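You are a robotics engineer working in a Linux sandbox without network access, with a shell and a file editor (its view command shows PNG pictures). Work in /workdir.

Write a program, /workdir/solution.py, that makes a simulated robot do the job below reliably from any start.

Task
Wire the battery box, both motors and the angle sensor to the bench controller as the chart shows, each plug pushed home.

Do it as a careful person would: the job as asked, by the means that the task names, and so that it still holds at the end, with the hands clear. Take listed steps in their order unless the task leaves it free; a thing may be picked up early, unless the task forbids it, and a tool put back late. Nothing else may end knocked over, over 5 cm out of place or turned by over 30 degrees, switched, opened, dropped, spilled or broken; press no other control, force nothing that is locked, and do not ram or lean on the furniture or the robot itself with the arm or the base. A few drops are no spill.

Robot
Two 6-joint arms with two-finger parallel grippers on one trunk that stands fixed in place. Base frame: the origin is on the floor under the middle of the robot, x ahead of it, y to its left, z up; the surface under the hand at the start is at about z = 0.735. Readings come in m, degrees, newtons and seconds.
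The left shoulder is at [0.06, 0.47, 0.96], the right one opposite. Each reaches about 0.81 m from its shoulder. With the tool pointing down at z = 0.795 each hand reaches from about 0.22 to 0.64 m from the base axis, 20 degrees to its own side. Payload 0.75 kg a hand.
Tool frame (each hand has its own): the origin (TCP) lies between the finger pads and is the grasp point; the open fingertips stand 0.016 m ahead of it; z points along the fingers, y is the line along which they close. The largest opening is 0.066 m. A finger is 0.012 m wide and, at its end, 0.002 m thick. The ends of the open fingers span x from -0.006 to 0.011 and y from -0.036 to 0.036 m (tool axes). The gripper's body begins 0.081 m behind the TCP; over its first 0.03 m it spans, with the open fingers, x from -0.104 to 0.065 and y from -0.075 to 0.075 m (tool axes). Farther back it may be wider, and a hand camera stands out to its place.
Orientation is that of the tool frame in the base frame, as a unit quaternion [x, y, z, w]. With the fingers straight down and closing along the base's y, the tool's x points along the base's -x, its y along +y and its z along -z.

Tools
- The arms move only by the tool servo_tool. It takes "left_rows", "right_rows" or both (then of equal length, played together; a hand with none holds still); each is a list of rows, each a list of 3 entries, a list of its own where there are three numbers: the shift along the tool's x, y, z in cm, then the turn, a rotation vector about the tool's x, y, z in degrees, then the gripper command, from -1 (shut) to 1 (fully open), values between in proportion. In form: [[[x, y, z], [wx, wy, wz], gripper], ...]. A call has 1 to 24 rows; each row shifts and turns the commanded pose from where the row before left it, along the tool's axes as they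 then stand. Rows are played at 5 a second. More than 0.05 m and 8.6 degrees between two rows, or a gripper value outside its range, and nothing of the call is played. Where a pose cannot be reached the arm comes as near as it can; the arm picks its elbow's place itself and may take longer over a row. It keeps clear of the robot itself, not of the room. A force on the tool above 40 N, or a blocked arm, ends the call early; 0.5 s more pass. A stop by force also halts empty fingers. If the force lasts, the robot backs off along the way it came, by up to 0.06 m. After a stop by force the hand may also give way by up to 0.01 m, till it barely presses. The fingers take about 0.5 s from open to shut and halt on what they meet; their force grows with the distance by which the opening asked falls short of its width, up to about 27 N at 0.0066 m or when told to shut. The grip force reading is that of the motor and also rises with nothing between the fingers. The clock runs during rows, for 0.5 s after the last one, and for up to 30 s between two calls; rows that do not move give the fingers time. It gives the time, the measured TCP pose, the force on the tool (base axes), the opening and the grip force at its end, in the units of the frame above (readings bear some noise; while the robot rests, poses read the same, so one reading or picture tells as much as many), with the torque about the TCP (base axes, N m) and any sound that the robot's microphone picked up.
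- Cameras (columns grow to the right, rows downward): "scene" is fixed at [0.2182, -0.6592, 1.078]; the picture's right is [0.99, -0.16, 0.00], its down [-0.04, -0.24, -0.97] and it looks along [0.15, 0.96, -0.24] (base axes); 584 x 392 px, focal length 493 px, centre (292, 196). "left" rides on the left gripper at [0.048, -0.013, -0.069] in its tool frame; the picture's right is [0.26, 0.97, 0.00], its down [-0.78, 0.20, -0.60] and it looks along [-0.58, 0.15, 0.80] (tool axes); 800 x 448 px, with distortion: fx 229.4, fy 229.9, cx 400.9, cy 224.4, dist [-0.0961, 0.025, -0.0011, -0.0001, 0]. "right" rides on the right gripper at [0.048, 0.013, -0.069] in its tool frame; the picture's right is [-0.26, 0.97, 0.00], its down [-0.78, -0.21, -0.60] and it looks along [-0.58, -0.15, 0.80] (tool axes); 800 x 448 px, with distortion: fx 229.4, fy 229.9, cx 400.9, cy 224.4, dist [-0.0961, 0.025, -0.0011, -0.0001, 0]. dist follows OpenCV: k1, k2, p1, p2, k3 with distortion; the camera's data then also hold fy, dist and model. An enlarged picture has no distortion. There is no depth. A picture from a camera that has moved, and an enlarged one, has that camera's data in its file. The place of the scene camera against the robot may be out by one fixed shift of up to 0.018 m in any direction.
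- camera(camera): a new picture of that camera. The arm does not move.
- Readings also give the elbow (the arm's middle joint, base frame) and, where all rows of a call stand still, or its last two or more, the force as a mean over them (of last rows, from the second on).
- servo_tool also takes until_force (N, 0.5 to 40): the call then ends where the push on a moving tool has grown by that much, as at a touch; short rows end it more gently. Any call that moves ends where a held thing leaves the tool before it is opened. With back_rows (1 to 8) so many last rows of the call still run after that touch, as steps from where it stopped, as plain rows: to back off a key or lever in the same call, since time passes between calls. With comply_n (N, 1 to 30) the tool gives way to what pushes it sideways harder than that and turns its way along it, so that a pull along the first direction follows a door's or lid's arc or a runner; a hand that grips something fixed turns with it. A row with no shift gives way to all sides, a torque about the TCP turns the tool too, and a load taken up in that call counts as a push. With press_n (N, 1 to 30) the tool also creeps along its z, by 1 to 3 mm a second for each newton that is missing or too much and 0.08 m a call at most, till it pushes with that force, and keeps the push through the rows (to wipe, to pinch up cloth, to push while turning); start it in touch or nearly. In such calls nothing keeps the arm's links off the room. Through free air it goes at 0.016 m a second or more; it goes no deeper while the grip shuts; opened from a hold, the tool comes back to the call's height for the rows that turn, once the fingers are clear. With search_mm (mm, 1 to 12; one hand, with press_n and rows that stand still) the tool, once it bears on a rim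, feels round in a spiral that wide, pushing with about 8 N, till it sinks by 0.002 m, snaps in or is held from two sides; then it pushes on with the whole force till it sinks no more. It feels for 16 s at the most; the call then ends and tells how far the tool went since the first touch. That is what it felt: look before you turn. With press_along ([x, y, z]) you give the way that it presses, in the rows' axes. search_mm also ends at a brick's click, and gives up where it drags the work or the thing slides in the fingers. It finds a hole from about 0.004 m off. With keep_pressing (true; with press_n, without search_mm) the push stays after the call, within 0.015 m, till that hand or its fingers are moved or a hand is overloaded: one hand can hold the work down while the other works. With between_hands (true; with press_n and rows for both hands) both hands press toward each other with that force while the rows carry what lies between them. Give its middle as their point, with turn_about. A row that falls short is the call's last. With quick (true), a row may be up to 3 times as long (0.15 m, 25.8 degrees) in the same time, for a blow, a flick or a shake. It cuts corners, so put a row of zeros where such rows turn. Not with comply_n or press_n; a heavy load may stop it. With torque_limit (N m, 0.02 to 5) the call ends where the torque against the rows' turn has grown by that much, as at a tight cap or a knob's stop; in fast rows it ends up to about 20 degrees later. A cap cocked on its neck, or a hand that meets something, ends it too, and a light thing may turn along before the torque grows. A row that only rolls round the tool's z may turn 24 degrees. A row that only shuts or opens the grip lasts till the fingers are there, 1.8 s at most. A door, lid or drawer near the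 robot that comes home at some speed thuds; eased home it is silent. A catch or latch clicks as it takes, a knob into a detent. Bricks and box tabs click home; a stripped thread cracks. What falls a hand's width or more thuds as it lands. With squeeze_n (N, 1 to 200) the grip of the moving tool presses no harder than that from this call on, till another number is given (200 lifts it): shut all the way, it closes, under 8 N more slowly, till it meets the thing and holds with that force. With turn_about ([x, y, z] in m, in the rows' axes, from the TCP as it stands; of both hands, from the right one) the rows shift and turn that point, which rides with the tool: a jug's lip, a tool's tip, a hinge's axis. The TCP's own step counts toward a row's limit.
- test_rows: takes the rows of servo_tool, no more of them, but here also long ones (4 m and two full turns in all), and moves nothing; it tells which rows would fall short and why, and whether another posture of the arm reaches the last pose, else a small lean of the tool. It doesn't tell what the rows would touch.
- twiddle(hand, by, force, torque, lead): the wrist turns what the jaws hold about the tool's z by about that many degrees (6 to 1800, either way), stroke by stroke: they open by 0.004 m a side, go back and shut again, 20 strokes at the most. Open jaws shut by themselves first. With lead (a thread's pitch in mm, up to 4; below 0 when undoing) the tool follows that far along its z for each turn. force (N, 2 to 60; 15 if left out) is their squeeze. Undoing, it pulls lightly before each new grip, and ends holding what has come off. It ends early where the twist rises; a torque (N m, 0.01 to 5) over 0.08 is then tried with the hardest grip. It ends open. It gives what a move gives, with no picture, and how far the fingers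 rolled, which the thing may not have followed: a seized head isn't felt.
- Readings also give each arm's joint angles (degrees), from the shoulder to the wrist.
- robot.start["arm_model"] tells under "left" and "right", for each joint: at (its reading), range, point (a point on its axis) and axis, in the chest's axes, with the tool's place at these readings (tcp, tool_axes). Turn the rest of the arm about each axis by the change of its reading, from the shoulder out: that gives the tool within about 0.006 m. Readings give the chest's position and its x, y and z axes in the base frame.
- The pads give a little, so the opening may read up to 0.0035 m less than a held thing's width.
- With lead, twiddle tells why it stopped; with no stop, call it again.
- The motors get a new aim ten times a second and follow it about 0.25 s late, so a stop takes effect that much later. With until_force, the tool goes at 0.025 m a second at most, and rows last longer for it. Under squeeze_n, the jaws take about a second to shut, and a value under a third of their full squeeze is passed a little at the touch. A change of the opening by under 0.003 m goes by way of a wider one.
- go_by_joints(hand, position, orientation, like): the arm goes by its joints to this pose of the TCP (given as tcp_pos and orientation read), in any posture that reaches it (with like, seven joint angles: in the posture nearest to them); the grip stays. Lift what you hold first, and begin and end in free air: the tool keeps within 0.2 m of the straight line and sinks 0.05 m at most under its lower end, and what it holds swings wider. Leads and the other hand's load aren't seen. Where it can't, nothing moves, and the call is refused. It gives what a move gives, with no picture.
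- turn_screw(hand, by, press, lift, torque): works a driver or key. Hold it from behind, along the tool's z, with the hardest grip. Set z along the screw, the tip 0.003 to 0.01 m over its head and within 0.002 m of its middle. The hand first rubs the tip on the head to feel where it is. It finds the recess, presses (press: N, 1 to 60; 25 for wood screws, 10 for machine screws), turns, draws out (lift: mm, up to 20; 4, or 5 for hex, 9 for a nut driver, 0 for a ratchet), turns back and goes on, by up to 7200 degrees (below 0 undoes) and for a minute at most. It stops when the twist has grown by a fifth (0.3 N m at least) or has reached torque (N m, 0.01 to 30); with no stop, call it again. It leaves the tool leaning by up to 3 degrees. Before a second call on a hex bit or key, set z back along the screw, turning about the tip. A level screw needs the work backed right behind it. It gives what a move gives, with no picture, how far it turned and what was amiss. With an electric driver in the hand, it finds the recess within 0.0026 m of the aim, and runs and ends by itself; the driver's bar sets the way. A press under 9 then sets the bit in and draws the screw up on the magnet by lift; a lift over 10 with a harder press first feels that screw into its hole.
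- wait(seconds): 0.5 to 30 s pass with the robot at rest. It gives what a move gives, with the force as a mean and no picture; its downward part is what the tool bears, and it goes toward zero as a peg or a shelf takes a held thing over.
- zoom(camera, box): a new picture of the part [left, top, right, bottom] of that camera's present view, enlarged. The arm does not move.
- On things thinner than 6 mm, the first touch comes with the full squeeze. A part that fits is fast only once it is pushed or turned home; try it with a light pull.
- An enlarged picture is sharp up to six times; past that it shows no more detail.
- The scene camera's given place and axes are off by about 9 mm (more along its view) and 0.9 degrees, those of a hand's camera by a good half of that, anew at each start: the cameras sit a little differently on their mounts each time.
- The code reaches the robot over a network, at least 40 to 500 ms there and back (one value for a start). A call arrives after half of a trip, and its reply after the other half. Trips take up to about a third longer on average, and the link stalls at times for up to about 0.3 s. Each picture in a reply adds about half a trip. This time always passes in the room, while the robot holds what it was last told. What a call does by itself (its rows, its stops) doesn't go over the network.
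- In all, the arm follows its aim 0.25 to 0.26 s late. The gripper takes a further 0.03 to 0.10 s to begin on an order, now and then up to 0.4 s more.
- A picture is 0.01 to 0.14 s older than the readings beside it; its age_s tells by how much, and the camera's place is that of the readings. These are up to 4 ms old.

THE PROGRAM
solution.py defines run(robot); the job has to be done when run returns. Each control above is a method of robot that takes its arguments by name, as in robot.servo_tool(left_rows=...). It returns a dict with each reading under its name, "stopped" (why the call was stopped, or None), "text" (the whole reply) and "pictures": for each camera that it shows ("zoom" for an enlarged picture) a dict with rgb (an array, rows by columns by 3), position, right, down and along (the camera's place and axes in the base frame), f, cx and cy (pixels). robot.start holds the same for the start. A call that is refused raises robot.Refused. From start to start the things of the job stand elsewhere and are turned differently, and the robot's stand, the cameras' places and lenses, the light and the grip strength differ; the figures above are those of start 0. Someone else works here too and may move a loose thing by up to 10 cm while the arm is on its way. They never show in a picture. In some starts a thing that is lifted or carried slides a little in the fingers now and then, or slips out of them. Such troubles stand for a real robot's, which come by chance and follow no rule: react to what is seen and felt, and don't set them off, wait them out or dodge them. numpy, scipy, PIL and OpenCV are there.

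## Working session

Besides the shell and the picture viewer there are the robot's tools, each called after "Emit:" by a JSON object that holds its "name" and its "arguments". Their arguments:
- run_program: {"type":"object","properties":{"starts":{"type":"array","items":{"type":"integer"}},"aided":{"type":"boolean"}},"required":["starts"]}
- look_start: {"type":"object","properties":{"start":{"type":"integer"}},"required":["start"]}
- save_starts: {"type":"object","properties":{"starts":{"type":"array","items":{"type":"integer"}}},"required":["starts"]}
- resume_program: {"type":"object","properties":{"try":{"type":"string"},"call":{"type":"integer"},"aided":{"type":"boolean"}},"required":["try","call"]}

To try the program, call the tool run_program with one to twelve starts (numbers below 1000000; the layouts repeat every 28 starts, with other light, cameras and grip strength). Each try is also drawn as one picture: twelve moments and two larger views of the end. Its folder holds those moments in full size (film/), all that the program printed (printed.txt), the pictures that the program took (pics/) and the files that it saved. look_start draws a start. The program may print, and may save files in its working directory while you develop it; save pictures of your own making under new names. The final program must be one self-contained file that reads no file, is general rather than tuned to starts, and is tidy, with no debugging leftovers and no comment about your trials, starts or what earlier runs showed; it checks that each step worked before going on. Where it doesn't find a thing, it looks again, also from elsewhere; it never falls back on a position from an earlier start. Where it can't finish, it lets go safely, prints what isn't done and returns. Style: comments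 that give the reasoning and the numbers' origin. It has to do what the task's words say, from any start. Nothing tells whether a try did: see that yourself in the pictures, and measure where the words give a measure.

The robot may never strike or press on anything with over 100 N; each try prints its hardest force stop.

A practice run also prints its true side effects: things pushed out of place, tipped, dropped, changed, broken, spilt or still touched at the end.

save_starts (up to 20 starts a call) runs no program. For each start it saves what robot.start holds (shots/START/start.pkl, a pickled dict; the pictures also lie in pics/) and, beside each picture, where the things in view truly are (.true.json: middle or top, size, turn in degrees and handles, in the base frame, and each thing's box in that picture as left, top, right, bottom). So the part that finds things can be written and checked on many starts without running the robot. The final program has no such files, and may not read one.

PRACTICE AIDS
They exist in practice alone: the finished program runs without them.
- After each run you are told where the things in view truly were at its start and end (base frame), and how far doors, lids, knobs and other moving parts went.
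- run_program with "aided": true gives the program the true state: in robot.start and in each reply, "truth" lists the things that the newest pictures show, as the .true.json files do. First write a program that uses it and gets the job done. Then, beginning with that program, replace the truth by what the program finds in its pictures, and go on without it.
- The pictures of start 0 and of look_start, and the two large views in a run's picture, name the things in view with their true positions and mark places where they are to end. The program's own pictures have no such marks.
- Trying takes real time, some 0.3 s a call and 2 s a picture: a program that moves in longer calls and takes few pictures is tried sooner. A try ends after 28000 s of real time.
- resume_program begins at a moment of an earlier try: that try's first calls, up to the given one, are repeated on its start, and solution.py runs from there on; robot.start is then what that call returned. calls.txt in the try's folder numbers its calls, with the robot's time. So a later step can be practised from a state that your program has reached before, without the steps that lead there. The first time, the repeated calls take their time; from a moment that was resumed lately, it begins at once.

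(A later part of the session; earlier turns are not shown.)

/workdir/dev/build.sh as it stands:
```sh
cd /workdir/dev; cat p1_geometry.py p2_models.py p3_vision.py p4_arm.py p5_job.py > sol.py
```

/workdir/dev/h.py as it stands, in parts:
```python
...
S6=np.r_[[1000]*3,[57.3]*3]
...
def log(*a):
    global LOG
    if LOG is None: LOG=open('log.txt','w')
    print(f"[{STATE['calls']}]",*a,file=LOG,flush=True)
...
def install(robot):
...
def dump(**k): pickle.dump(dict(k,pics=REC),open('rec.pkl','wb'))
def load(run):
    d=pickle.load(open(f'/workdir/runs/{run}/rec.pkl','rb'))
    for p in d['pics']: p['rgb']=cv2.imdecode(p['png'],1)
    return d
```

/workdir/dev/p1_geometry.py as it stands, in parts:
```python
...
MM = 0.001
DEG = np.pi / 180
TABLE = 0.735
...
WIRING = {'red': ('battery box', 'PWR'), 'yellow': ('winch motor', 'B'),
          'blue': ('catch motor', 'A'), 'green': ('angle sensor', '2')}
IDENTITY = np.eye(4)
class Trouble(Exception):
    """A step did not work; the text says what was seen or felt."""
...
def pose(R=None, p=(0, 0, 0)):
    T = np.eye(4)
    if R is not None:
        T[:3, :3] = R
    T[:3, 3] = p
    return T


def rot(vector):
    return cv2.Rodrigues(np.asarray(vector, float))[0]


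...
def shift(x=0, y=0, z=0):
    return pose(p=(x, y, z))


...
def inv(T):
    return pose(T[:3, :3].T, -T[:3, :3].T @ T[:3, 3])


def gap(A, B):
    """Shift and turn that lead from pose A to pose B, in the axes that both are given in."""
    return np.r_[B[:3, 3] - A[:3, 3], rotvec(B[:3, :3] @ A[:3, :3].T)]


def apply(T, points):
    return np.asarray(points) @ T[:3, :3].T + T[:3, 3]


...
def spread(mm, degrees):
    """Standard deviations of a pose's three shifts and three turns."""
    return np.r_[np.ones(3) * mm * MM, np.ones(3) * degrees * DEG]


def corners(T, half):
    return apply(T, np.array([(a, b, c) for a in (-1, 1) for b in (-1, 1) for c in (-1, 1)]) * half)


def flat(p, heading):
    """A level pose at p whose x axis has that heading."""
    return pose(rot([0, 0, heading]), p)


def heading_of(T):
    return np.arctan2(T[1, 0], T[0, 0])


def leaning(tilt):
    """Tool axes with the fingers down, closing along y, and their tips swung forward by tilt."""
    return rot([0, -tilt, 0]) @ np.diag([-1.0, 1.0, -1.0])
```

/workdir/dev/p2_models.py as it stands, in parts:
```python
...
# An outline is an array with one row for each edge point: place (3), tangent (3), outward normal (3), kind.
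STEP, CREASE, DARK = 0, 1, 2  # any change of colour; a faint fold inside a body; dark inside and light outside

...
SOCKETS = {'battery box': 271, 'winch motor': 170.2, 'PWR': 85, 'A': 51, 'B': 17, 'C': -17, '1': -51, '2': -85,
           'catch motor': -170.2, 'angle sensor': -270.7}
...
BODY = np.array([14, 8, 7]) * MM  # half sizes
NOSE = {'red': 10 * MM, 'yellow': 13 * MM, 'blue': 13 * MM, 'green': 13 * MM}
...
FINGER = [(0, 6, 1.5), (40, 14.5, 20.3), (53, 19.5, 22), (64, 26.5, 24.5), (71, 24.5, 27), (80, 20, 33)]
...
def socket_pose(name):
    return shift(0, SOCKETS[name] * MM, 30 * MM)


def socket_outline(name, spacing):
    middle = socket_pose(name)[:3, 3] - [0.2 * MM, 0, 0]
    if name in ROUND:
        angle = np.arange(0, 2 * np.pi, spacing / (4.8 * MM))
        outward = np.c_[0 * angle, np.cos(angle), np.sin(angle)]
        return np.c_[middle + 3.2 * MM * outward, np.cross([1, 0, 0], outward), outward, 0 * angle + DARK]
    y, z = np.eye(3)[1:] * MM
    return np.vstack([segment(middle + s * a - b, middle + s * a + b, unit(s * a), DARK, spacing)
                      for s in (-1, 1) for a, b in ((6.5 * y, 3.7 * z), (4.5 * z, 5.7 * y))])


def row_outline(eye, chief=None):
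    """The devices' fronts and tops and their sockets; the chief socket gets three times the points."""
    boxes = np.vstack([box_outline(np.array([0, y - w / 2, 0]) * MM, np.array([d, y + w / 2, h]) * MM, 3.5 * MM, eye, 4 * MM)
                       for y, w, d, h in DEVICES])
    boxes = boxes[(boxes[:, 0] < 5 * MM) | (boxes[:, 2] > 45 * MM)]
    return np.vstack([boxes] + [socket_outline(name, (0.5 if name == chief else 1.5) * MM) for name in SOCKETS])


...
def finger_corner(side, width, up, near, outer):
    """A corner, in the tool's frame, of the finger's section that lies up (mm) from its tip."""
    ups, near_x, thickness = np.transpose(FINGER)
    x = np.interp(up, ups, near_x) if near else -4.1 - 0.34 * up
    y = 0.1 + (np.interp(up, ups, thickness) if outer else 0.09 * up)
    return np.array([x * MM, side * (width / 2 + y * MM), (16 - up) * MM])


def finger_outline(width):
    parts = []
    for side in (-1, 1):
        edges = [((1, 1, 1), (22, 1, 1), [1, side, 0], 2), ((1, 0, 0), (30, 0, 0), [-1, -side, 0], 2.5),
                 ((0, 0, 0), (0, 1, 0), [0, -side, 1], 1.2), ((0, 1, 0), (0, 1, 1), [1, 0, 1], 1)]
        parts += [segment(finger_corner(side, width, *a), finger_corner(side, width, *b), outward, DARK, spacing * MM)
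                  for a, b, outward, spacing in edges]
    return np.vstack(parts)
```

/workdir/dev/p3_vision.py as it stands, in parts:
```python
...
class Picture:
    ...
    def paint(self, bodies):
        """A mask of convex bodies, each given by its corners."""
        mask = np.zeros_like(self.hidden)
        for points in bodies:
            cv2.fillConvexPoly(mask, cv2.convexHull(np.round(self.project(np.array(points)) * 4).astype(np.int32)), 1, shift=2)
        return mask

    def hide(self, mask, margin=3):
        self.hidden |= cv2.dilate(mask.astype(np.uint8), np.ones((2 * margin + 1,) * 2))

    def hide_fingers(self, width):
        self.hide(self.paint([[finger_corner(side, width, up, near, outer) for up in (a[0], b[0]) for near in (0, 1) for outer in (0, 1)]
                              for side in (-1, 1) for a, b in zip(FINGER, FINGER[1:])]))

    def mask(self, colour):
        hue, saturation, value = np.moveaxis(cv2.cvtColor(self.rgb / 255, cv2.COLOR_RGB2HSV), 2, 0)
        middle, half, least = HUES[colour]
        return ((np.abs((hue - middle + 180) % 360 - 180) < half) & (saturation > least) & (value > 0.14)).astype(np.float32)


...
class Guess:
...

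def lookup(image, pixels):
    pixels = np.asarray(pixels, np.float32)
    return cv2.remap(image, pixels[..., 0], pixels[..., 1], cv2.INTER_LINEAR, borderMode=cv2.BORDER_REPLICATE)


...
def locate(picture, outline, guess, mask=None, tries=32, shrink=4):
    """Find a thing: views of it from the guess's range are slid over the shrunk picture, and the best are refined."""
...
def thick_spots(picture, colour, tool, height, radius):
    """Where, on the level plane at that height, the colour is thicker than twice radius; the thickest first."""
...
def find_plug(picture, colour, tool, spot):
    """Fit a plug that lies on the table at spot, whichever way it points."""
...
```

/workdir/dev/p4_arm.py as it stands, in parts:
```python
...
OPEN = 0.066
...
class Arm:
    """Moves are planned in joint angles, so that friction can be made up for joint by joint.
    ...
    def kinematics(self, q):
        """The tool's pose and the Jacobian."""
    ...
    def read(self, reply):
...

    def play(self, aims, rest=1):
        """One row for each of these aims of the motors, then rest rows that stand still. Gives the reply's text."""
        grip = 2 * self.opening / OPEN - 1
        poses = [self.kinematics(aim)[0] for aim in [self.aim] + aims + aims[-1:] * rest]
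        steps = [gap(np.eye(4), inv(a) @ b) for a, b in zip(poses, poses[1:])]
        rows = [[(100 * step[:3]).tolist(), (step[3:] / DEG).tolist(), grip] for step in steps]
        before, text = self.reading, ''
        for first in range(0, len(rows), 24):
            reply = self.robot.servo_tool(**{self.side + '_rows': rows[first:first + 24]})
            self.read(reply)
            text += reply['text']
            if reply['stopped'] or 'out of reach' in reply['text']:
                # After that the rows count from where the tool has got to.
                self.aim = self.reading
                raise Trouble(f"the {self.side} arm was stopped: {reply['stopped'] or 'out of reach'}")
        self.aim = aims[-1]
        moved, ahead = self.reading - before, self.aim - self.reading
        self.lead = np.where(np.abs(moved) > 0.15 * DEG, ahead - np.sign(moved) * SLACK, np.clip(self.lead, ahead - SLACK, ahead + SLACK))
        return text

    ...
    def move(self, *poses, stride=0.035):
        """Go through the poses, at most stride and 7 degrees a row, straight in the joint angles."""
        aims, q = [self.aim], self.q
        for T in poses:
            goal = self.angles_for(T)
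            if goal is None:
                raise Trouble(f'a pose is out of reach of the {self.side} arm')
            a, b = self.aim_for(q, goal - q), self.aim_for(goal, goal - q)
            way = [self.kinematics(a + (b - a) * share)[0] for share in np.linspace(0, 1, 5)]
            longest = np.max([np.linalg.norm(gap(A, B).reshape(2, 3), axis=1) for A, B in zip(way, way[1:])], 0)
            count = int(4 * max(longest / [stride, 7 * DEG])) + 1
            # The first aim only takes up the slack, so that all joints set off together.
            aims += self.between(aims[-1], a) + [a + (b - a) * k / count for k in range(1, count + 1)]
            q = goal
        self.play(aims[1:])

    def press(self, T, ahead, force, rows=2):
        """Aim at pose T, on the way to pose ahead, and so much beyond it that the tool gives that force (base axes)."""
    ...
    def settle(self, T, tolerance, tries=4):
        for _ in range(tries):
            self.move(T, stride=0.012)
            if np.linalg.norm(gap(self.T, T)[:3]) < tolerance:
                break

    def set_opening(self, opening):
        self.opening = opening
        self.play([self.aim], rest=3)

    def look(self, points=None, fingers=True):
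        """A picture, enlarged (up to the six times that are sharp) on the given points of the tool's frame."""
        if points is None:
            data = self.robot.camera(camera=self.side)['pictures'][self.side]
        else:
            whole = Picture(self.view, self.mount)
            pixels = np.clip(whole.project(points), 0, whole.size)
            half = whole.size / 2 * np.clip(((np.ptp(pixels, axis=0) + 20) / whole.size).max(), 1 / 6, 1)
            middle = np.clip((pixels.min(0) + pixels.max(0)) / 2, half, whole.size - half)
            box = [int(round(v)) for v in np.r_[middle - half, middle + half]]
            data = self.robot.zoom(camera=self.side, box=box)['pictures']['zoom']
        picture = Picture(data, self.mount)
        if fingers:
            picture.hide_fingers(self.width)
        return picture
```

View /workdir/view/m.jpg

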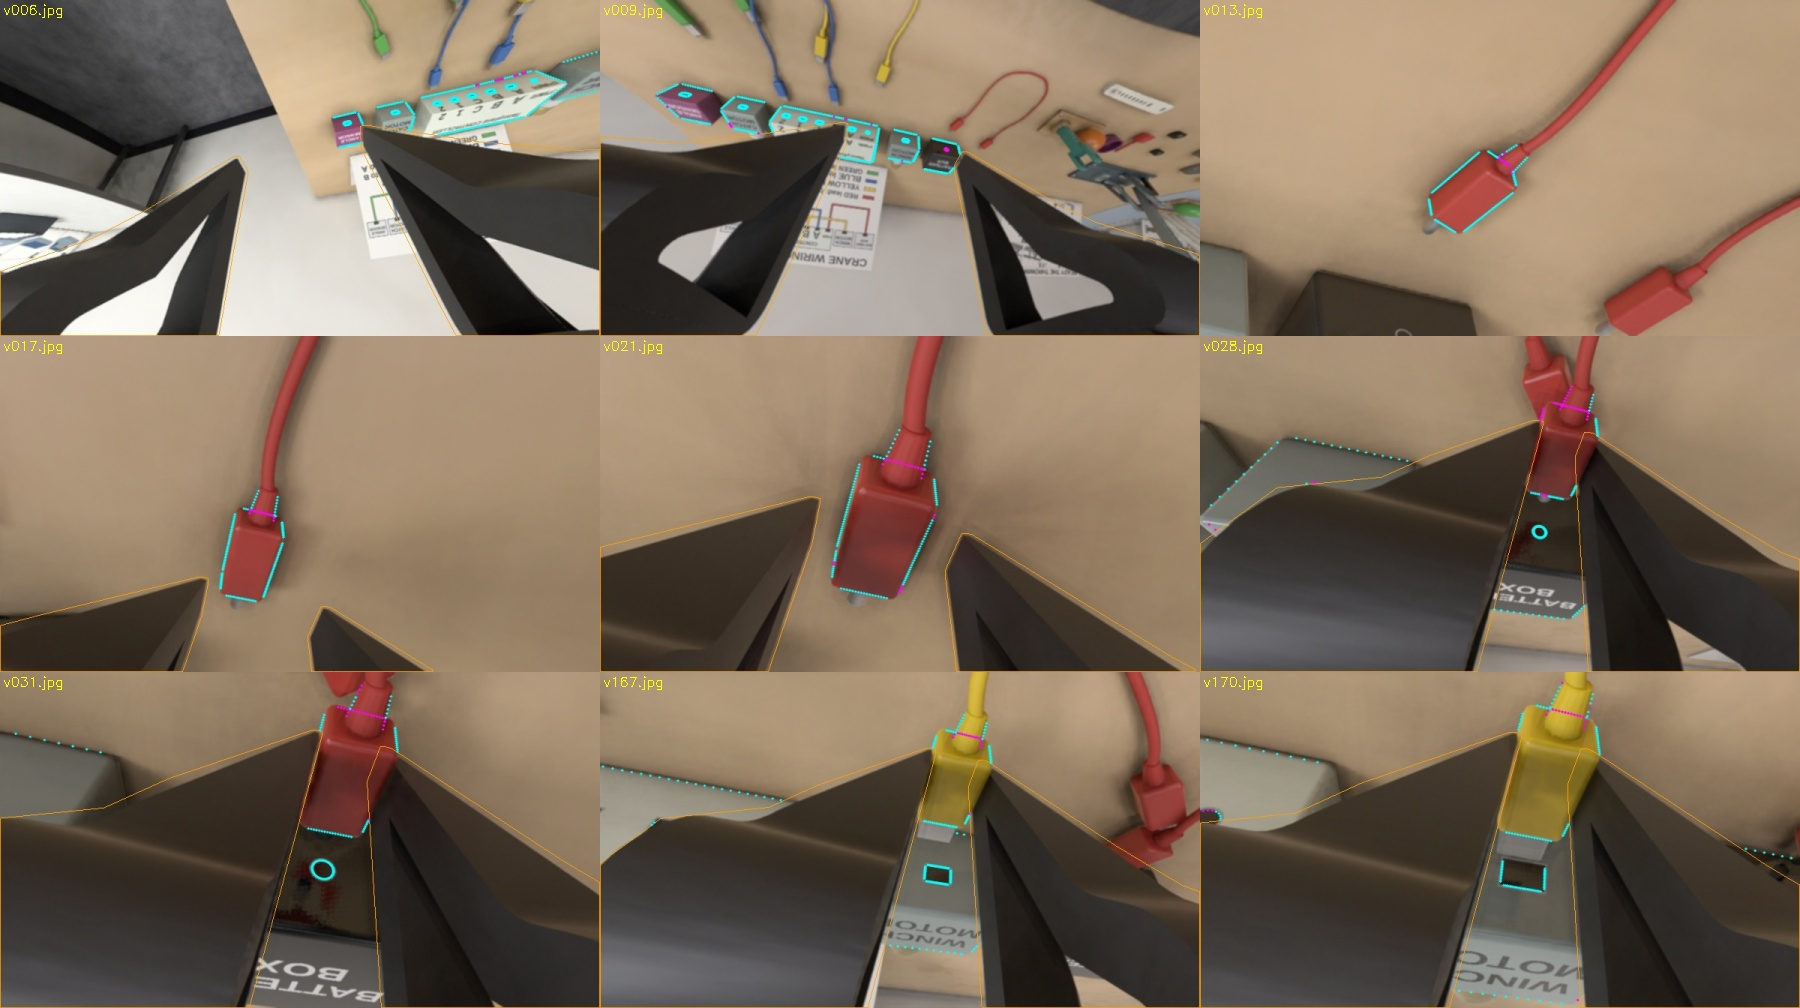

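```bash
cd /workdir/dev; python - <<'E'
s=open('p3_vision.py').read()
s=s.replace('''    def hide_fingers(self, width):
        self.hide(self.paint([[finger_corner(side, width, up, near, outer) for up in (a[0], b[0]) for near in (0, 1) for outer in (0, 1)]
                              for side in (-1, 1) for a, b in zip(FINGER, FINGER[1:])]))
''','''    def hide_fingers(self, width, sides):
        self.hide(self.paint([finger_section(side, width, a[0]) + finger_section(side, width, b[0])
                              for side in sides for a, b in zip(FINGER, FINGER[1:])]))
''')
s=s.replace('''    fit = locate(picture, plug_outline, max(''','''    XXX''')
s=s.replace('''def lookup(image''','''def lead_mask(picture):
    return np.max([picture.mask(colour) for colour in WIRING], axis=0)


def lookup(image''')
open('p3_vision.py','w').write(s)
s=open('p2_models.py').read()
s=s.replace('''def finger_outline(''','''def finger_section(side, width, up):
    return [finger_corner(side, width, up, near, outer) for near in (0, 1) for outer in (0, 1)]


def finger_outline(''')
s=s.replace("STEP, CREASE, DARK = 0, 1, 2  # any change of colour; a faint fold inside a body; dark inside and light outside","STEP, DARK = 0, 1  # any change of colour; dark inside and light outside")
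s=s.replace('''def socket_outline(''','''def seat_pose(name):
    """The pose of a plug that is home: its body lies against the device's front."""
    return socket_pose(name) @ shift(-BODY[0])


def socket_outline(''')
open('p2_models.py','w').write(s)
s=open('p4_arm.py').read()
s=s.replace("def play(self, aims, rest=1):","def play(self, aims, rest=1, motion=None):")
s=s.replace('''        moved, ahead = self.reading - before, self.aim - self.reading
''','''        moved, ahead = self.reading - before if motion is None else motion, self.aim - self.reading
''')
s=s.replace('''            q = goal
        self.play(aims[1:])
''','''            q, motion = goal, goal - q
        self.play(aims[1:], motion=motion if len(poses) > 1 else None)

    def travel(self, T, *then, stride=0.035):
        """Go to T on a nearly straight line, and on through the further poses."""
        start = self.T
        way = gap(start, T)
        shares = np.linspace(0, 1, int(np.linalg.norm(way[:3]) / 0.08) + 2)[1:-1]
        stops = [pose(rot(share * way[3:]) @ start[:3, :3], start[:3, 3] + share * way[:3]) for share in shares]
        self.move(*[stop for stop in stops if self.ease(stop) > 0], T, *then, stride=stride)
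''')
s=s.replace("def look(self, points=None, fingers=True):","def look(self, points=None, fingers=(-1, 1)):").replace('''        if fingers:
            picture.hide_fingers(self.width)
''','''        picture.hide_fingers(self.width, fingers)
''')
open('p4_arm.py','w').write(s)
E
cat > p5_job.py <<'E'
# ---------------------------------------------------------------- the job

# A plug lies level on the table and goes level into its socket, so the tool's tilt is chosen once for both.
# Under 8 degrees the fingers would meet the device's front; over 40 the camera would meet the leads.
TILTS = np.arange(8, 41, 4) * DEG
ENOUGH_EASE = 6
PICK_OPENING = 0.030  # 7 mm on each side of the plug
RELEASE_OPENING = 0.025  # clears a neighbour 34 mm away
HELD_WIDTH = (0.0138, 0.0168)  # a plug is 16 mm wide, and the pads give by about 1 mm


def grasp_pose(tilt):
    """The tool's pose in a plug's frame. The fingertips stay 5 mm over the table, so as not to pinch a cable."""
    R = leaning(tilt)
    tip = np.array([-7 + tilt / DEG / 10, 0, -2]) * MM
    return pose(R, tip - R @ finger_corner(0, 0, 0, True, False))


def between_fingers(T):
    """A plug's pose in the tool's frame once the fingers have centred it and turned it flat to their pads."""
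    return pose(rot([0, np.arctan2(-T[2, 0], T[0, 0]), 0]), T[:3, 3] * [1, 0, 1])


@dataclass
class Plan:
    ease: float
    arm: Arm
    tilt: float


class Job:
    def __init__(self, robot):
        self.arms = [Arm(robot, 'right'), Arm(robot, 'left')]
        self.row = None
        self.sightings = []  # of the row: arm, joint readings, the row's pose in the tool's frame
        self.home = set()  # sockets whose plug is home
        self.held = {}  # for an arm that holds a plug, its pose in the tool's frame

    # ---- getting one's bearings

    def lookout(self, arm, x=0.27, y=0.26):
        """A pose from which the camera sees leads and devices past the fingers, and where the other arm is free."""
        return pose(rot([0, 0, -arm.outward * 18 * DEG]) @ leaning(14 * DEG), (x, arm.outward * y, TABLE + 0.27))

    def find_mount(self, arm):
        """The camera sits some millimetres off its given place: find it from the dark fingers over the light table."""
        for x, y in ((0.25, 0.2), (0.22, 0.26), (0.3, 0.15), (0.2, 0.16)):
            arm.travel(pose(leaning(0), (x, arm.outward * y, TABLE + 0.2)))
            edges = finger_outline(arm.width)
            picture = arm.look(np.r_[edges[:, :3], corners(shift(z=0.016), [0.02, 0.04, 0])], fingers=())
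            fit = locate(picture, lambda eye: edges, Guess(IDENTITY, spread(4, 0.3), IDENTITY), tries=48)
            if fit.share > 0.8:
                arm.mount = inv(fit.T) @ arm.mount
                return
        raise Trouble(f'the {arm.side} camera does not make out the fingers')

    def find_row(self, arm):
        """Find the devices, from where they were seen before or from the purple sensor at their end."""
        for place in ((0.27, 0.26), (0.32, 0.15), (0.33, 0.33), (0.22, 0.2)):
            arm.travel(self.lookout(arm, *place))
            picture = arm.look()
            guesses = [] if self.row is None else [self.row]
            for x, y, _ in thick_spots(picture, 'purple', arm.T, TABLE + 0.035, 8 * MM)[:3]:
                guesses.append(shift(x - 0.015, y - SOCKETS['angle sensor'] * MM, TABLE))
            for guess in guesses:
                fit = locate(picture, row_outline, Guess(inv(arm.T) @ guess, spread(12, 3.5), IDENTITY), tries=72, shrink=2)
                if fit.count > 200 and fit.share > 0.65:
                    self.learn(arm, fit.T)
                    return
        raise Trouble(f'the {arm.side} camera does not find the devices')

    def learn(self, arm, seen):
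        """Fit the row's place on the table and the offsets of all joints to every sighting so far."""
        self.sightings.append((arm, arm.reading, seen))
        start = arm.T @ seen if self.row is None else self.row

        def unpack(x):
            return flat((x[0], x[1], TABLE), x[2]), dict(zip(self.arms, x[3:].reshape(2, 6)))

        def misses(x):
            # Play in the joints leaves about 2 mm and 0.6 degrees that no offset explains.
            row, offsets = unpack(x)
            seen = [gap(a.kinematics(q + offsets[a])[0], row @ inv(T)) / spread(2, 0.6) for a, q, T in self.sightings]
            return np.concatenate(seen + [x[3:] / (1.5 * DEG)])

        x = least_squares(misses, np.r_[start[:2, 3], heading_of(start), np.zeros(12)], loss='soft_l1').x
        self.row, offsets = unpack(x)
        for a in self.arms:
            a.offsets = offsets[a]

    # ---- finding plugs

    def spots(self, arm, picture, colour):
        """Where a picture shows something as thick as a plug on the table before the devices."""
        for socket in self.home & set(WIRING[colour]):
            picture.hide(picture.paint([corners(inv(arm.T) @ self.row @ seat_pose(socket), BODY + 6 * MM)]))
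        spots = thick_spots(picture, colour, arm.T, TABLE + BODY[2], 5 * MM)
        # Other parts, some of them red, lie from half a metre to the left of the controller on.
        return [spot for spot in spots if (np.abs(apply(inv(self.row), spot)[:2] + [0.2, 0]) < [0.2, 0.5]).all()]

    def plug_near(self, arm, colour, place, reach):
        """Look closely at a place. Gives the picture and the fit of the plug that lies there, or None."""
        picture = arm.look(corners(inv(arm.T) @ shift(*place), [0.035, 0.035, 0.01]))
        for spot in sorted(self.spots(arm, picture, colour), key=lambda spot: np.linalg.norm(spot - place))[:2]:
            if np.linalg.norm(spot - place) < reach:
                fit = find_plug(picture, colour, arm.T, spot)
                if fit.share > 0.55 and fit.count > 55:
                    return picture, fit
        return picture, None

    def survey(self, colour, wanted):
        """The poses of a lead's loose plugs, from the right to the left."""
        middle = np.mean([(self.row @ socket_pose(socket))[1, 3] for socket in WIRING[colour]])
        arms = sorted(self.arms, key=lambda arm: -arm.outward * middle)
        plugs = []
        for place in ((0.27, 0.26), (0.2, 0.16), (0.38, 0.2)):
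            for arm in arms:
                if np.linalg.norm(gap(arm.T, self.lookout(arm, *place))[:3]) > 0.02:
                    arm.travel(self.lookout(arm, *place))
                for spot in self.spots(arm, arm.look(), colour)[:4]:
                    if len(plugs) < wanted and all(np.linalg.norm(spot - plug[:3, 3]) > 0.022 for plug in plugs):
                        fit = self.plug_near(arm, colour, spot, 0.02)[1]
                        if fit is not None:
                            plug = arm.T @ fit.T
                            plugs.append(flat((*plug[:2, 3], TABLE + BODY[2]), heading_of(plug)))
                if place != (0.27, 0.26):
                    arm.travel(self.lookout(arm))
                if len(plugs) == wanted:
                    break
            if plugs:
                return sorted(plugs, key=lambda plug: plug[1, 3])
        raise Trouble(f'no loose {colour} plug is to be seen')

    # ---- choosing hand and tilt

    def ease(self, arm, plug, tilt):
        """How easily a hand holds a plug at that pose, and lifts it from there, with its fingers clear of the devices."""
        T = plug @ grasp_pose(tilt)
        if self.clearance(T, RELEASE_OPENING) < 1.5 * MM:
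            return -90
        return min(arm.ease(T), arm.ease(shift(-0.015, 0, 0.05) @ T))

    def clearance(self, T, opening):
        """The distance from the fingers to the devices' fronts."""
        points = apply(inv(self.row) @ T, [p for side in (-1, 1) for up in range(0, 70, 4) for p in finger_section(side, opening, up)])
        return -np.max(points[:, 0], where=points[:, 2] < 0.058, initial=-1)

    def plan(self, plug, goal, arms=None):
        """The best hand and tilt to take a plug from one pose to another; a moderate tilt sees the most."""
        plans = []
        for arm in arms or self.arms:
            for tilt in TILTS:
                ease = self.ease(arm, goal, tilt)
                plans.append(Plan(min(ease, self.ease(arm, plug, tilt)) if ease > 0 else ease, arm, tilt))
        return max(plans, key=lambda plan: min(plan.ease, 20) - 0.25 * abs(plan.tilt / DEG - 20))

    def free_place(self, colour, plug, worth):
        """A bare place on the table to lay a plug down, within the lead's length and as near and worthy as may be."""
        arm = max(self.arms, key=lambda arm: arm.outward * plug[1, 3])
        picture = arm.look()
        leads = lead_mask(picture) + picture.hidden
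        anchors = [(self.row @ socket_pose(socket))[:3, 3] for socket in self.home & set(WIRING[colour])]
        places = []
        for x in np.arange(0.28, self.row[0, 3] - 0.09, 0.03):
            for y in np.arange(-0.3, 0.31, 0.02):
                place = flat((x, y, TABLE + BODY[2]), 0)
                patch = picture.paint([corners(inv(arm.T) @ place, [0.035, 0.025, 0.007])]) > 0
                if patch.any() and all(np.linalg.norm(place[:3, 3] - anchor) < 0.32 for anchor in anchors):
                    places.append((100 * leads[patch].mean() + 30 * np.linalg.norm(gap(plug, place)[:3]), place))
        best, best_value = None, -np.inf
        for cost, place in sorted(places, key=lambda pair: pair[0]):
            if 15 - cost < best_value:
                break
            value = min(worth(place), 15)
            if value > 0 and value - cost > best_value:
                best, best_value = place, value - cost
        if best is None:
            raise Trouble(f'there is no place to hand the {colour} plug over')
        return best

    # ---- handling a plug

    def pick(self, arm, colour, plug, tilt):
        grasp = grasp_pose(tilt)
        arm.opening = PICK_OPENING
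        arm.travel(shift(-0.02, 0, 0.09) @ plug @ grasp, shift(z=0.045) @ plug @ grasp)
        fit = self.plug_near(arm, colour, plug[:3, 3], 0.035)[1]
        if fit is None or abs(gap(plug, arm.T @ fit.T)[5]) > 25 * DEG:
            raise Trouble(f'the {colour} plug no longer lies where it was seen')
        plug = arm.T @ fit.T
        arm.settle(shift(z=0.02) @ plug @ grasp, 2.5 * MM, 3)
        arm.settle(shift(z=0.003) @ plug @ grasp, 2 * MM, 2)
        self.grip(arm, colour, plug, grasp)
        arm.move(shift(-0.015, 0, 0.05) @ arm.T, stride=0.02)

    def grip(self, arm, colour, plug, grasp):
        """The open fingers stand around the plug: take a last look, and shut them."""
        seen = inv(arm.T) @ plug
        picture = arm.look(corners(seen, [0.028, 0.014, 0.01]))
        fit = locate(picture, plug_outline, Guess(seen, spread(1.5, 1.5), seen), picture.mask(colour))
        if fit.share < 0.5:
            raise Trouble(f'the {colour} plug is not seen between the fingers')
        plug = arm.T @ fit.T
        arm.settle(plug @ grasp, 1.3 * MM, 3)
        held = between_fingers(inv(arm.T) @ plug)
        arm.set_opening(0)
        if not HELD_WIDTH[0] < arm.width < HELD_WIDTH[1]:
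            raise Trouble(f'the fingers shut to {arm.width / MM:.1f} mm, which is not the width of the {colour} plug')
        self.held[arm] = held

    def lay_down(self, arm, place):
        T = place @ inv(self.held[arm])
        arm.travel(shift(z=0.045) @ T, stride=0.025)
        arm.move(shift(z=0.012) @ T, stride=0.015)
        arm.move(T, stride=0.008)
        self.let_go(arm)

    def let_go(self, arm):
        self.held.pop(arm, None)
        arm.set_opening(RELEASE_OPENING)
        arm.move(shift(z=0.02) @ arm.T @ shift(z=-0.03), stride=0.015)

    def sight(self, arm, colour, socket, row, sigma, half):
        """Fit both the held plug, which may have slid, and the socket before it. Gives the row in the tool's frame."""
        seen, held = inv(arm.T) @ row, self.held[arm]
        near = np.sign(arm.mount[1, 3])
        picture = arm.look(np.r_[corners(seen @ socket_pose(socket), [0, half, 0.025]), corners(held, BODY)], fingers=[near])
        plug = locate(picture, plug_outline, Guess(held, spread(np.array([2, 0.4, 2]), np.array([0.8, 4, 0.8])), held), picture.mask(colour))
        if plug.count < 35:
            raise Trouble(f'the {colour} plug is not seen in the fingers')
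        self.held[arm] = plug.T
        nose = NOSE[colour] / 2
        picture.hide(picture.paint([corners(plug.T, BODY), corners(plug.T @ shift(BODY[0] + nose), [nose, 0.006, 0.004])]))
        picture.hide_fingers(arm.width, [-near])
        fit = locate(picture, lambda eye: row_outline(eye, socket), Guess(seen, sigma, IDENTITY))
        rim = np.linalg.norm(fit.edges[:, :3] - socket_pose(socket)[:3, 3], axis=1) < 0.01
        return fit.T if fit.share > 0.6 and fit.good[rim].sum() >= max(20, 0.6 * rim.sum()) else None

    def insert(self, arm, colour, socket):
        row, nose = self.row, NOSE[colour]

        def tool(depth, y=0.0, z=0.0):
            """The tool's pose that puts the tip of the plug's nose at that place in the socket's frame."""
            return row @ seat_pose(socket) @ shift(depth - nose, y, z) @ inv(self.held[arm])

        def tip():
            return apply(inv(row @ socket_pose(socket)) @ arm.T @ self.held[arm], [BODY[0] + nose, 0, 0])

        # The camera sits to one side and sees the socket through the gap between the fingers only from that side.
        aside = arm.mount[1, 3]
        arm.travel(tool(-0.045, 0.8 * aside, 0.035), stride=0.025)
        for y, z in ((0.8 * aside, 0.004), (1.3 * aside, -0.004), (0.3 * aside, 0.012)):
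            arm.move(tool(-0.035, y, z), stride=0.015)
            seen = self.sight(arm, colour, socket, row, spread(6, 2.5), 0.12)
            if seen is not None:
                break
        else:
            raise Trouble(f'socket {socket} is not seen')
        self.learn(arm, seen)
        row = arm.T @ seen

        # The nose's chamfer finds the socket from 2.5 mm off. Height is the least sure, so further tries vary it.
        for lift in np.array([0, 0, 1.5, -1.5, 0]) * MM:
            if arm.ease(tool(nose)) < -5 or self.clearance(self.row @ inv(row) @ tool(nose), 2 * BODY[1]) < 0:
                raise Trouble(f'the {colour} plug has slid too far in the fingers')
            arm.settle(tool(-0.013, 0.4 * aside, -0.002), 2 * MM, 2)
            seen = self.sight(arm, colour, socket, row, spread(2, 1), 0.05)
            if seen is None:
                continue
            row = arm.T @ seen
            forward = row[:3, 0]
            for depth in np.array([-11, -8, -5, -2]) * MM:
                arm.press(tool(depth, z=lift), tool(depth + 2 * MM, z=lift), 0 * forward, rows=1)
            if np.linalg.norm(tip()[1:] - [0, lift]) < 2 * MM:
                for depth, force in ((3 * MM, 2), (6 * MM, 4), (7 * MM, 5)):
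                    if tip()[0] < 4 * MM:
                        arm.press(tool(depth, z=lift), tool(depth + 2 * MM, z=lift), force * forward)
                if tip()[0] > 3 * MM and self.push_home(arm, tool(nose), forward):
                    self.home.add(socket)
                    self.let_go(arm)
                    return
            arm.move(tool(-0.008, *tip()[1:]), stride=0.005)
        raise Trouble(f'the {colour} plug does not go into socket {socket}')

    def push_home(self, arm, T, forward):
        """Push ever harder till the plug snaps in, then try it with a light pull."""
        beyond = shift(*(2 * MM * forward)) @ T
        for force in (5, 8, 11, 14, 17, 20):
            if 'snap' in arm.press(T, beyond, force * forward):
                break
        arm.press(T, beyond, 8 * forward)
        depth = (arm.T[:3, 3] - T[:3, 3]) @ forward
        arm.press(T, T, -4 * forward)
        arm.press(T, T, 1e-3 * forward)
        return depth > -2.5 * MM and (arm.T[:3, 3] - T[:3, 3]) @ forward > depth - 2 * MM

    def connect(self, colour):
        """Put one more plug of this lead into its socket, or lay it where a hand that reaches the socket can take it."""
        sockets = sorted(set(WIRING[colour]) - self.home, key=SOCKETS.get)
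        plugs = self.survey(colour, len(sockets))
        pairs = zip(plugs, sockets) if len(plugs) == len(sockets) else [(plugs[0], socket) for socket in sockets]
        options = [(self.plan(plug, self.row @ seat_pose(socket)), plug, socket) for plug, socket in pairs]
        plan, plug, socket = max(options, key=lambda o: min(o[0].ease, ENOUGH_EASE) + o[1][0, 3])
        seat = self.row @ seat_pose(socket)
        best = self.plan(seat, seat)
        if plan.ease >= min(ENOUGH_EASE, best.ease) and plan.ease > -5:
            self.pick(plan.arm, colour, plug, plan.tilt)
            self.insert(plan.arm, colour, socket)
        else:
            def worth(place):
                onward = self.plan(place, seat, [best.arm]).ease + max(0, 15 - best.ease)
                return min(onward, self.plan(plug, place).ease) if onward > 0 else onward
            place = self.free_place(colour, plug, worth)
            plan = self.plan(plug, place)
            self.pick(plan.arm, colour, plug, plan.tilt)
            self.lay_down(plan.arm, place)
        self.retire(plan.arm)

    def retire(self, arm):
        """Let go safely of whatever is held and go back up to the lookout."""
        if arm in self.held and arm.width > HELD_WIDTH[0] / 2:
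            plug = arm.T @ self.held[arm]
            back = shift(*(min(0, -0.08 - apply(inv(self.row), plug[:3, 3])[0]) * self.row[:3, 0]))
            arm.move(back @ arm.T, stride=0.01)
            self.lay_down(arm, flat((*(back @ plug)[:2, 3], TABLE + BODY[2]), heading_of(plug)))
        elif arm.opening == 0 or arm.T[2, 3] < TABLE + 0.06:
            self.let_go(arm)
        if np.linalg.norm(gap(arm.T, self.lookout(arm))[:3]) > 0.02:
            arm.travel(shift(-0.03, 0, 0.04) @ arm.T) if arm.T[2, 3] < TABLE + 0.12 else None
            arm.opening = OPEN
            arm.travel(self.lookout(arm))

    def wire(self):
        for arm in sorted(self.arms, key=lambda arm: -arm.outward * arm.T[1, 3]):
            self.find_mount(arm)
        for arm in self.arms:
            self.find_row(arm)
        setbacks = dict.fromkeys(WIRING, 0)
        for _ in range(30):
            left = [colour for colour in WIRING if set(WIRING[colour]) - self.home]
            if not left:
                return
            # In the chart's order; a lead that gives trouble waits, as another may be lying on it.
            colour = min(left, key=lambda colour: setbacks[colour] // 2)
            try:
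                self.connect(colour)
            except Trouble as trouble:
                print(f'Trying again: {trouble}.')
                setbacks[colour] += 1
                for arm in self.arms:
                    self.retire(arm)


def run(robot):
    job = Job(robot)
    job.wire()
    print('Home:', sorted(job.home))
E
python - <<'E'
s=open('h.py').read()
s+='''
def trace(cls,name,after=None):
    f=getattr(cls,name)
    def fmt(x):
        if isinstance(x,Arm): return x.side
        if isinstance(x,Plan): return f'({x.arm.side} tilt {x.tilt/DEG:.0f} ease {x.ease:.0f})'
        if isinstance(x,np.ndarray) and x.shape==(4,4): return f'{np.round(x[:3,3]*1000).astype(int)}@{heading_of(x)/DEG:.0f}'
        if isinstance(x,list): return str([fmt(v) for v in x])
        if isinstance(x,float): return f'{x:.3f}'
        return 'fn' if callable(x) else str(x)
    def g(s,*a,**k):
        if after is None: log(name,*[fmt(x) for x in a])
        try: r=f(s,*a,**k)
        except Trouble as t: log('TROUBLE in',name,t); raise
        if after is not None: after(s,a,r,fmt)
        return r
    setattr(cls,name,g)
def main(robot):
    install(robot); jobs=[]
    init=Job.__init__
    def keep(s,*a): init(s,*a); jobs.append(s)
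    Job.__init__=keep
    for n in ('connect','pick','insert','lay_down'): trace(Job,n)
    trace(Job,'survey',lambda s,a,r,fmt: log('survey ->',fmt(r)))
    trace(Job,'grip',lambda s,a,r,fmt: log('  width',a[0].width,'held off',gap(IDENTITY,a[3]@s.held[a[0]])*S6,'F',a[0].force))
    trace(Job,'learn',lambda s,a,r,fmt: log('  row',fmt(s.row),a[0].offsets/DEG))
    trace(Job,'push_home',lambda s,a,r,fmt: log('  pushed',r,gap(a[1],a[0].T)*S6,'q',a[0].reading/DEG))
    trace(Arm,'press',lambda s,a,r,fmt: log('     press',round(float(a[2][0]),1),gap(a[0],s.T)*S6,'F',s.force))
    try: sol.run(robot)
    finally: dump(row=jobs[0].row,first=[(a.side,q,T) for a,q,T in jobs[0].sightings]); log('end',time.process_time())
'''
open('h.py','w').write(s)
E
sh build.sh; python -c "import h"; cat > ../solution.py <<'E'
import sys; sys.path.insert(0,'/workdir/dev')
from h import main as run
E
cat > t8.py <<'E'
from h import *
class R: start=pickle.load(open('/workdir/shots/0/start.pkl','rb'))
j=Job(R); j.row=flat((.52,.05,TABLE),0)
t=time.time()
for s in SOCKETS:
    seat=j.row@seat_pose(s); p=j.plan(seat,seat); print(s,p.arm.side,round(p.tilt/DEG),round(p.ease),[round(j.ease(p.arm,seat,t)) for t in TILTS])
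print(time.time()-t,[a.ease(j.lookout(a,*p)) for a in j.arms for p in ((0.27, 0.26), (0.32, 0.15), (0.33, 0.33), (0.22, 0.2),(0.2,.16),(.38,.2))])
E
python t8.py
```

```text
battery box left 12 23 [29, 23, 18, 12, 7, 3, 1, 2, 5]
winch motor left 20 21 [36, 31, 26, 21, 17, 14, 12, 11, 12]
PWR left 20 31 [36, 40, 35, 31, 27, 24, 21, 20, 20]
A left 20 36 [26, 31, 35, 36, 32, 28, 26, 24, 24]
B left 20 28 [14, 19, 24, 28, 30, 33, 31, 29, 28]
C left 28 21 [-10, 2, 10, 15, 19, 21, 24, 25, 26]
1 right 40 14 [-90, -90, -90, -5, 2, 7, 11, 13, 14]
2 right 24 19 [-7, 4, 11, 16, 19, 22, 24, 26, 26]
catch motor right 20 33 [32, 36, 37, 33, 29, 26, 23, 22, 21]
angle sensor right 20 21 [36, 31, 26, 21, 17, 14, 12, 11, 12]
2.9483604431152344 [np.float64(44.20339714476822), np.float64(51.900151106192936), np.float64(44.49530851949481), np.float64(48.49055740433222), np.float64(50.6208229552397), np.float64(53.395902259011876), np.float64(44.211478733420776), np.float64(51.8944289319943), np.float64(44.50376574830645), np.float64(48.4980091218645), np.float64(50.61484136201078), np.float64(53.38997846218524)]
```

Emit:
{"name": "run_program", "arguments": {"starts": [0], "aided": true}}

```text
start 0: the program ran to its end; ended at 630 s after 358 calls; force stops 0; side effects: none; picture: runs/013_start0/film.png
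truly, at the start (base frame, m): red lead middle [0.343, 0.463, 0.738]; red plug middle [0.456, 0.483, 0.742], turned -107.0 degrees; red plug middle [0.425, 0.384, 0.742], turned -107.0 degrees; yellow lead middle [0.251, 0.174, 0.738]; yellow plug middle [0.362, 0.208, 0.742], turned -99.0 degrees; yellow plug middle [0.345, 0.106, 0.742], turned -99.0 degrees; blue lead middle [0.328, 0.069, 0.742]; blue plug middle [0.44, 0.021, 0.742], turned -82.0 degrees; blue plug middle [0.425, 0.124, 0.742], turned -82.0 degrees; green lead middle [0.239, -0.086, 0.738]; green plug middle [0.355, -0.089, 0.742], turned -65.0 degrees; green plug middle [0.311, 0.005, 0.742], turned -65.0 degrees; wiring chart middle [0.733, 0.064, 0.868], turned -89.0 degrees; fork post middle [0.354, 0.605, 0.8], turned -90.0 degrees
truly, at the end (base frame, m): red lead middle [0.388, 0.312, 0.761]; red plug middle [0.469, 0.385, 0.765], turned -90.0 degrees; red plug middle [0.464, 0.203, 0.766], turned -98.0 degrees; yellow lead middle [0.362, 0.221, 0.747]; yellow plug middle [0.471, 0.285, 0.765], turned -90.0 degrees; yellow plug middle [0.451, 0.142, 0.747], turned -99.0 degrees; blue lead middle [0.378, 0.062, 0.754]; blue plug middle [0.471, -0.055, 0.765], turned -91.0 degrees; blue plug middle [0.47, 0.166, 0.765], turned -90.0 degrees; green lead middle [0.374, -0.059, 0.752]; green plug middle [0.471, -0.154, 0.765], turned -92.0 degrees; green plug middle [0.469, 0.031, 0.765], turned -93.0 degrees; fork post middle [0.354, 0.605, 0.8], turned -90.0 degrees
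Trying again: the blue plug no longer lies where it was seen.
Trying again: the blue plug no longer lies where it was seen.
Trying again: the right arm was stopped: stopped in row 1 (right hand): the held thing left the tool; the commanded pose is now the measured one.
Home: ['2', 'A', 'B', 'PWR', 'angle sensor', 'battery box', 'catch motor', 'winch motor']
```

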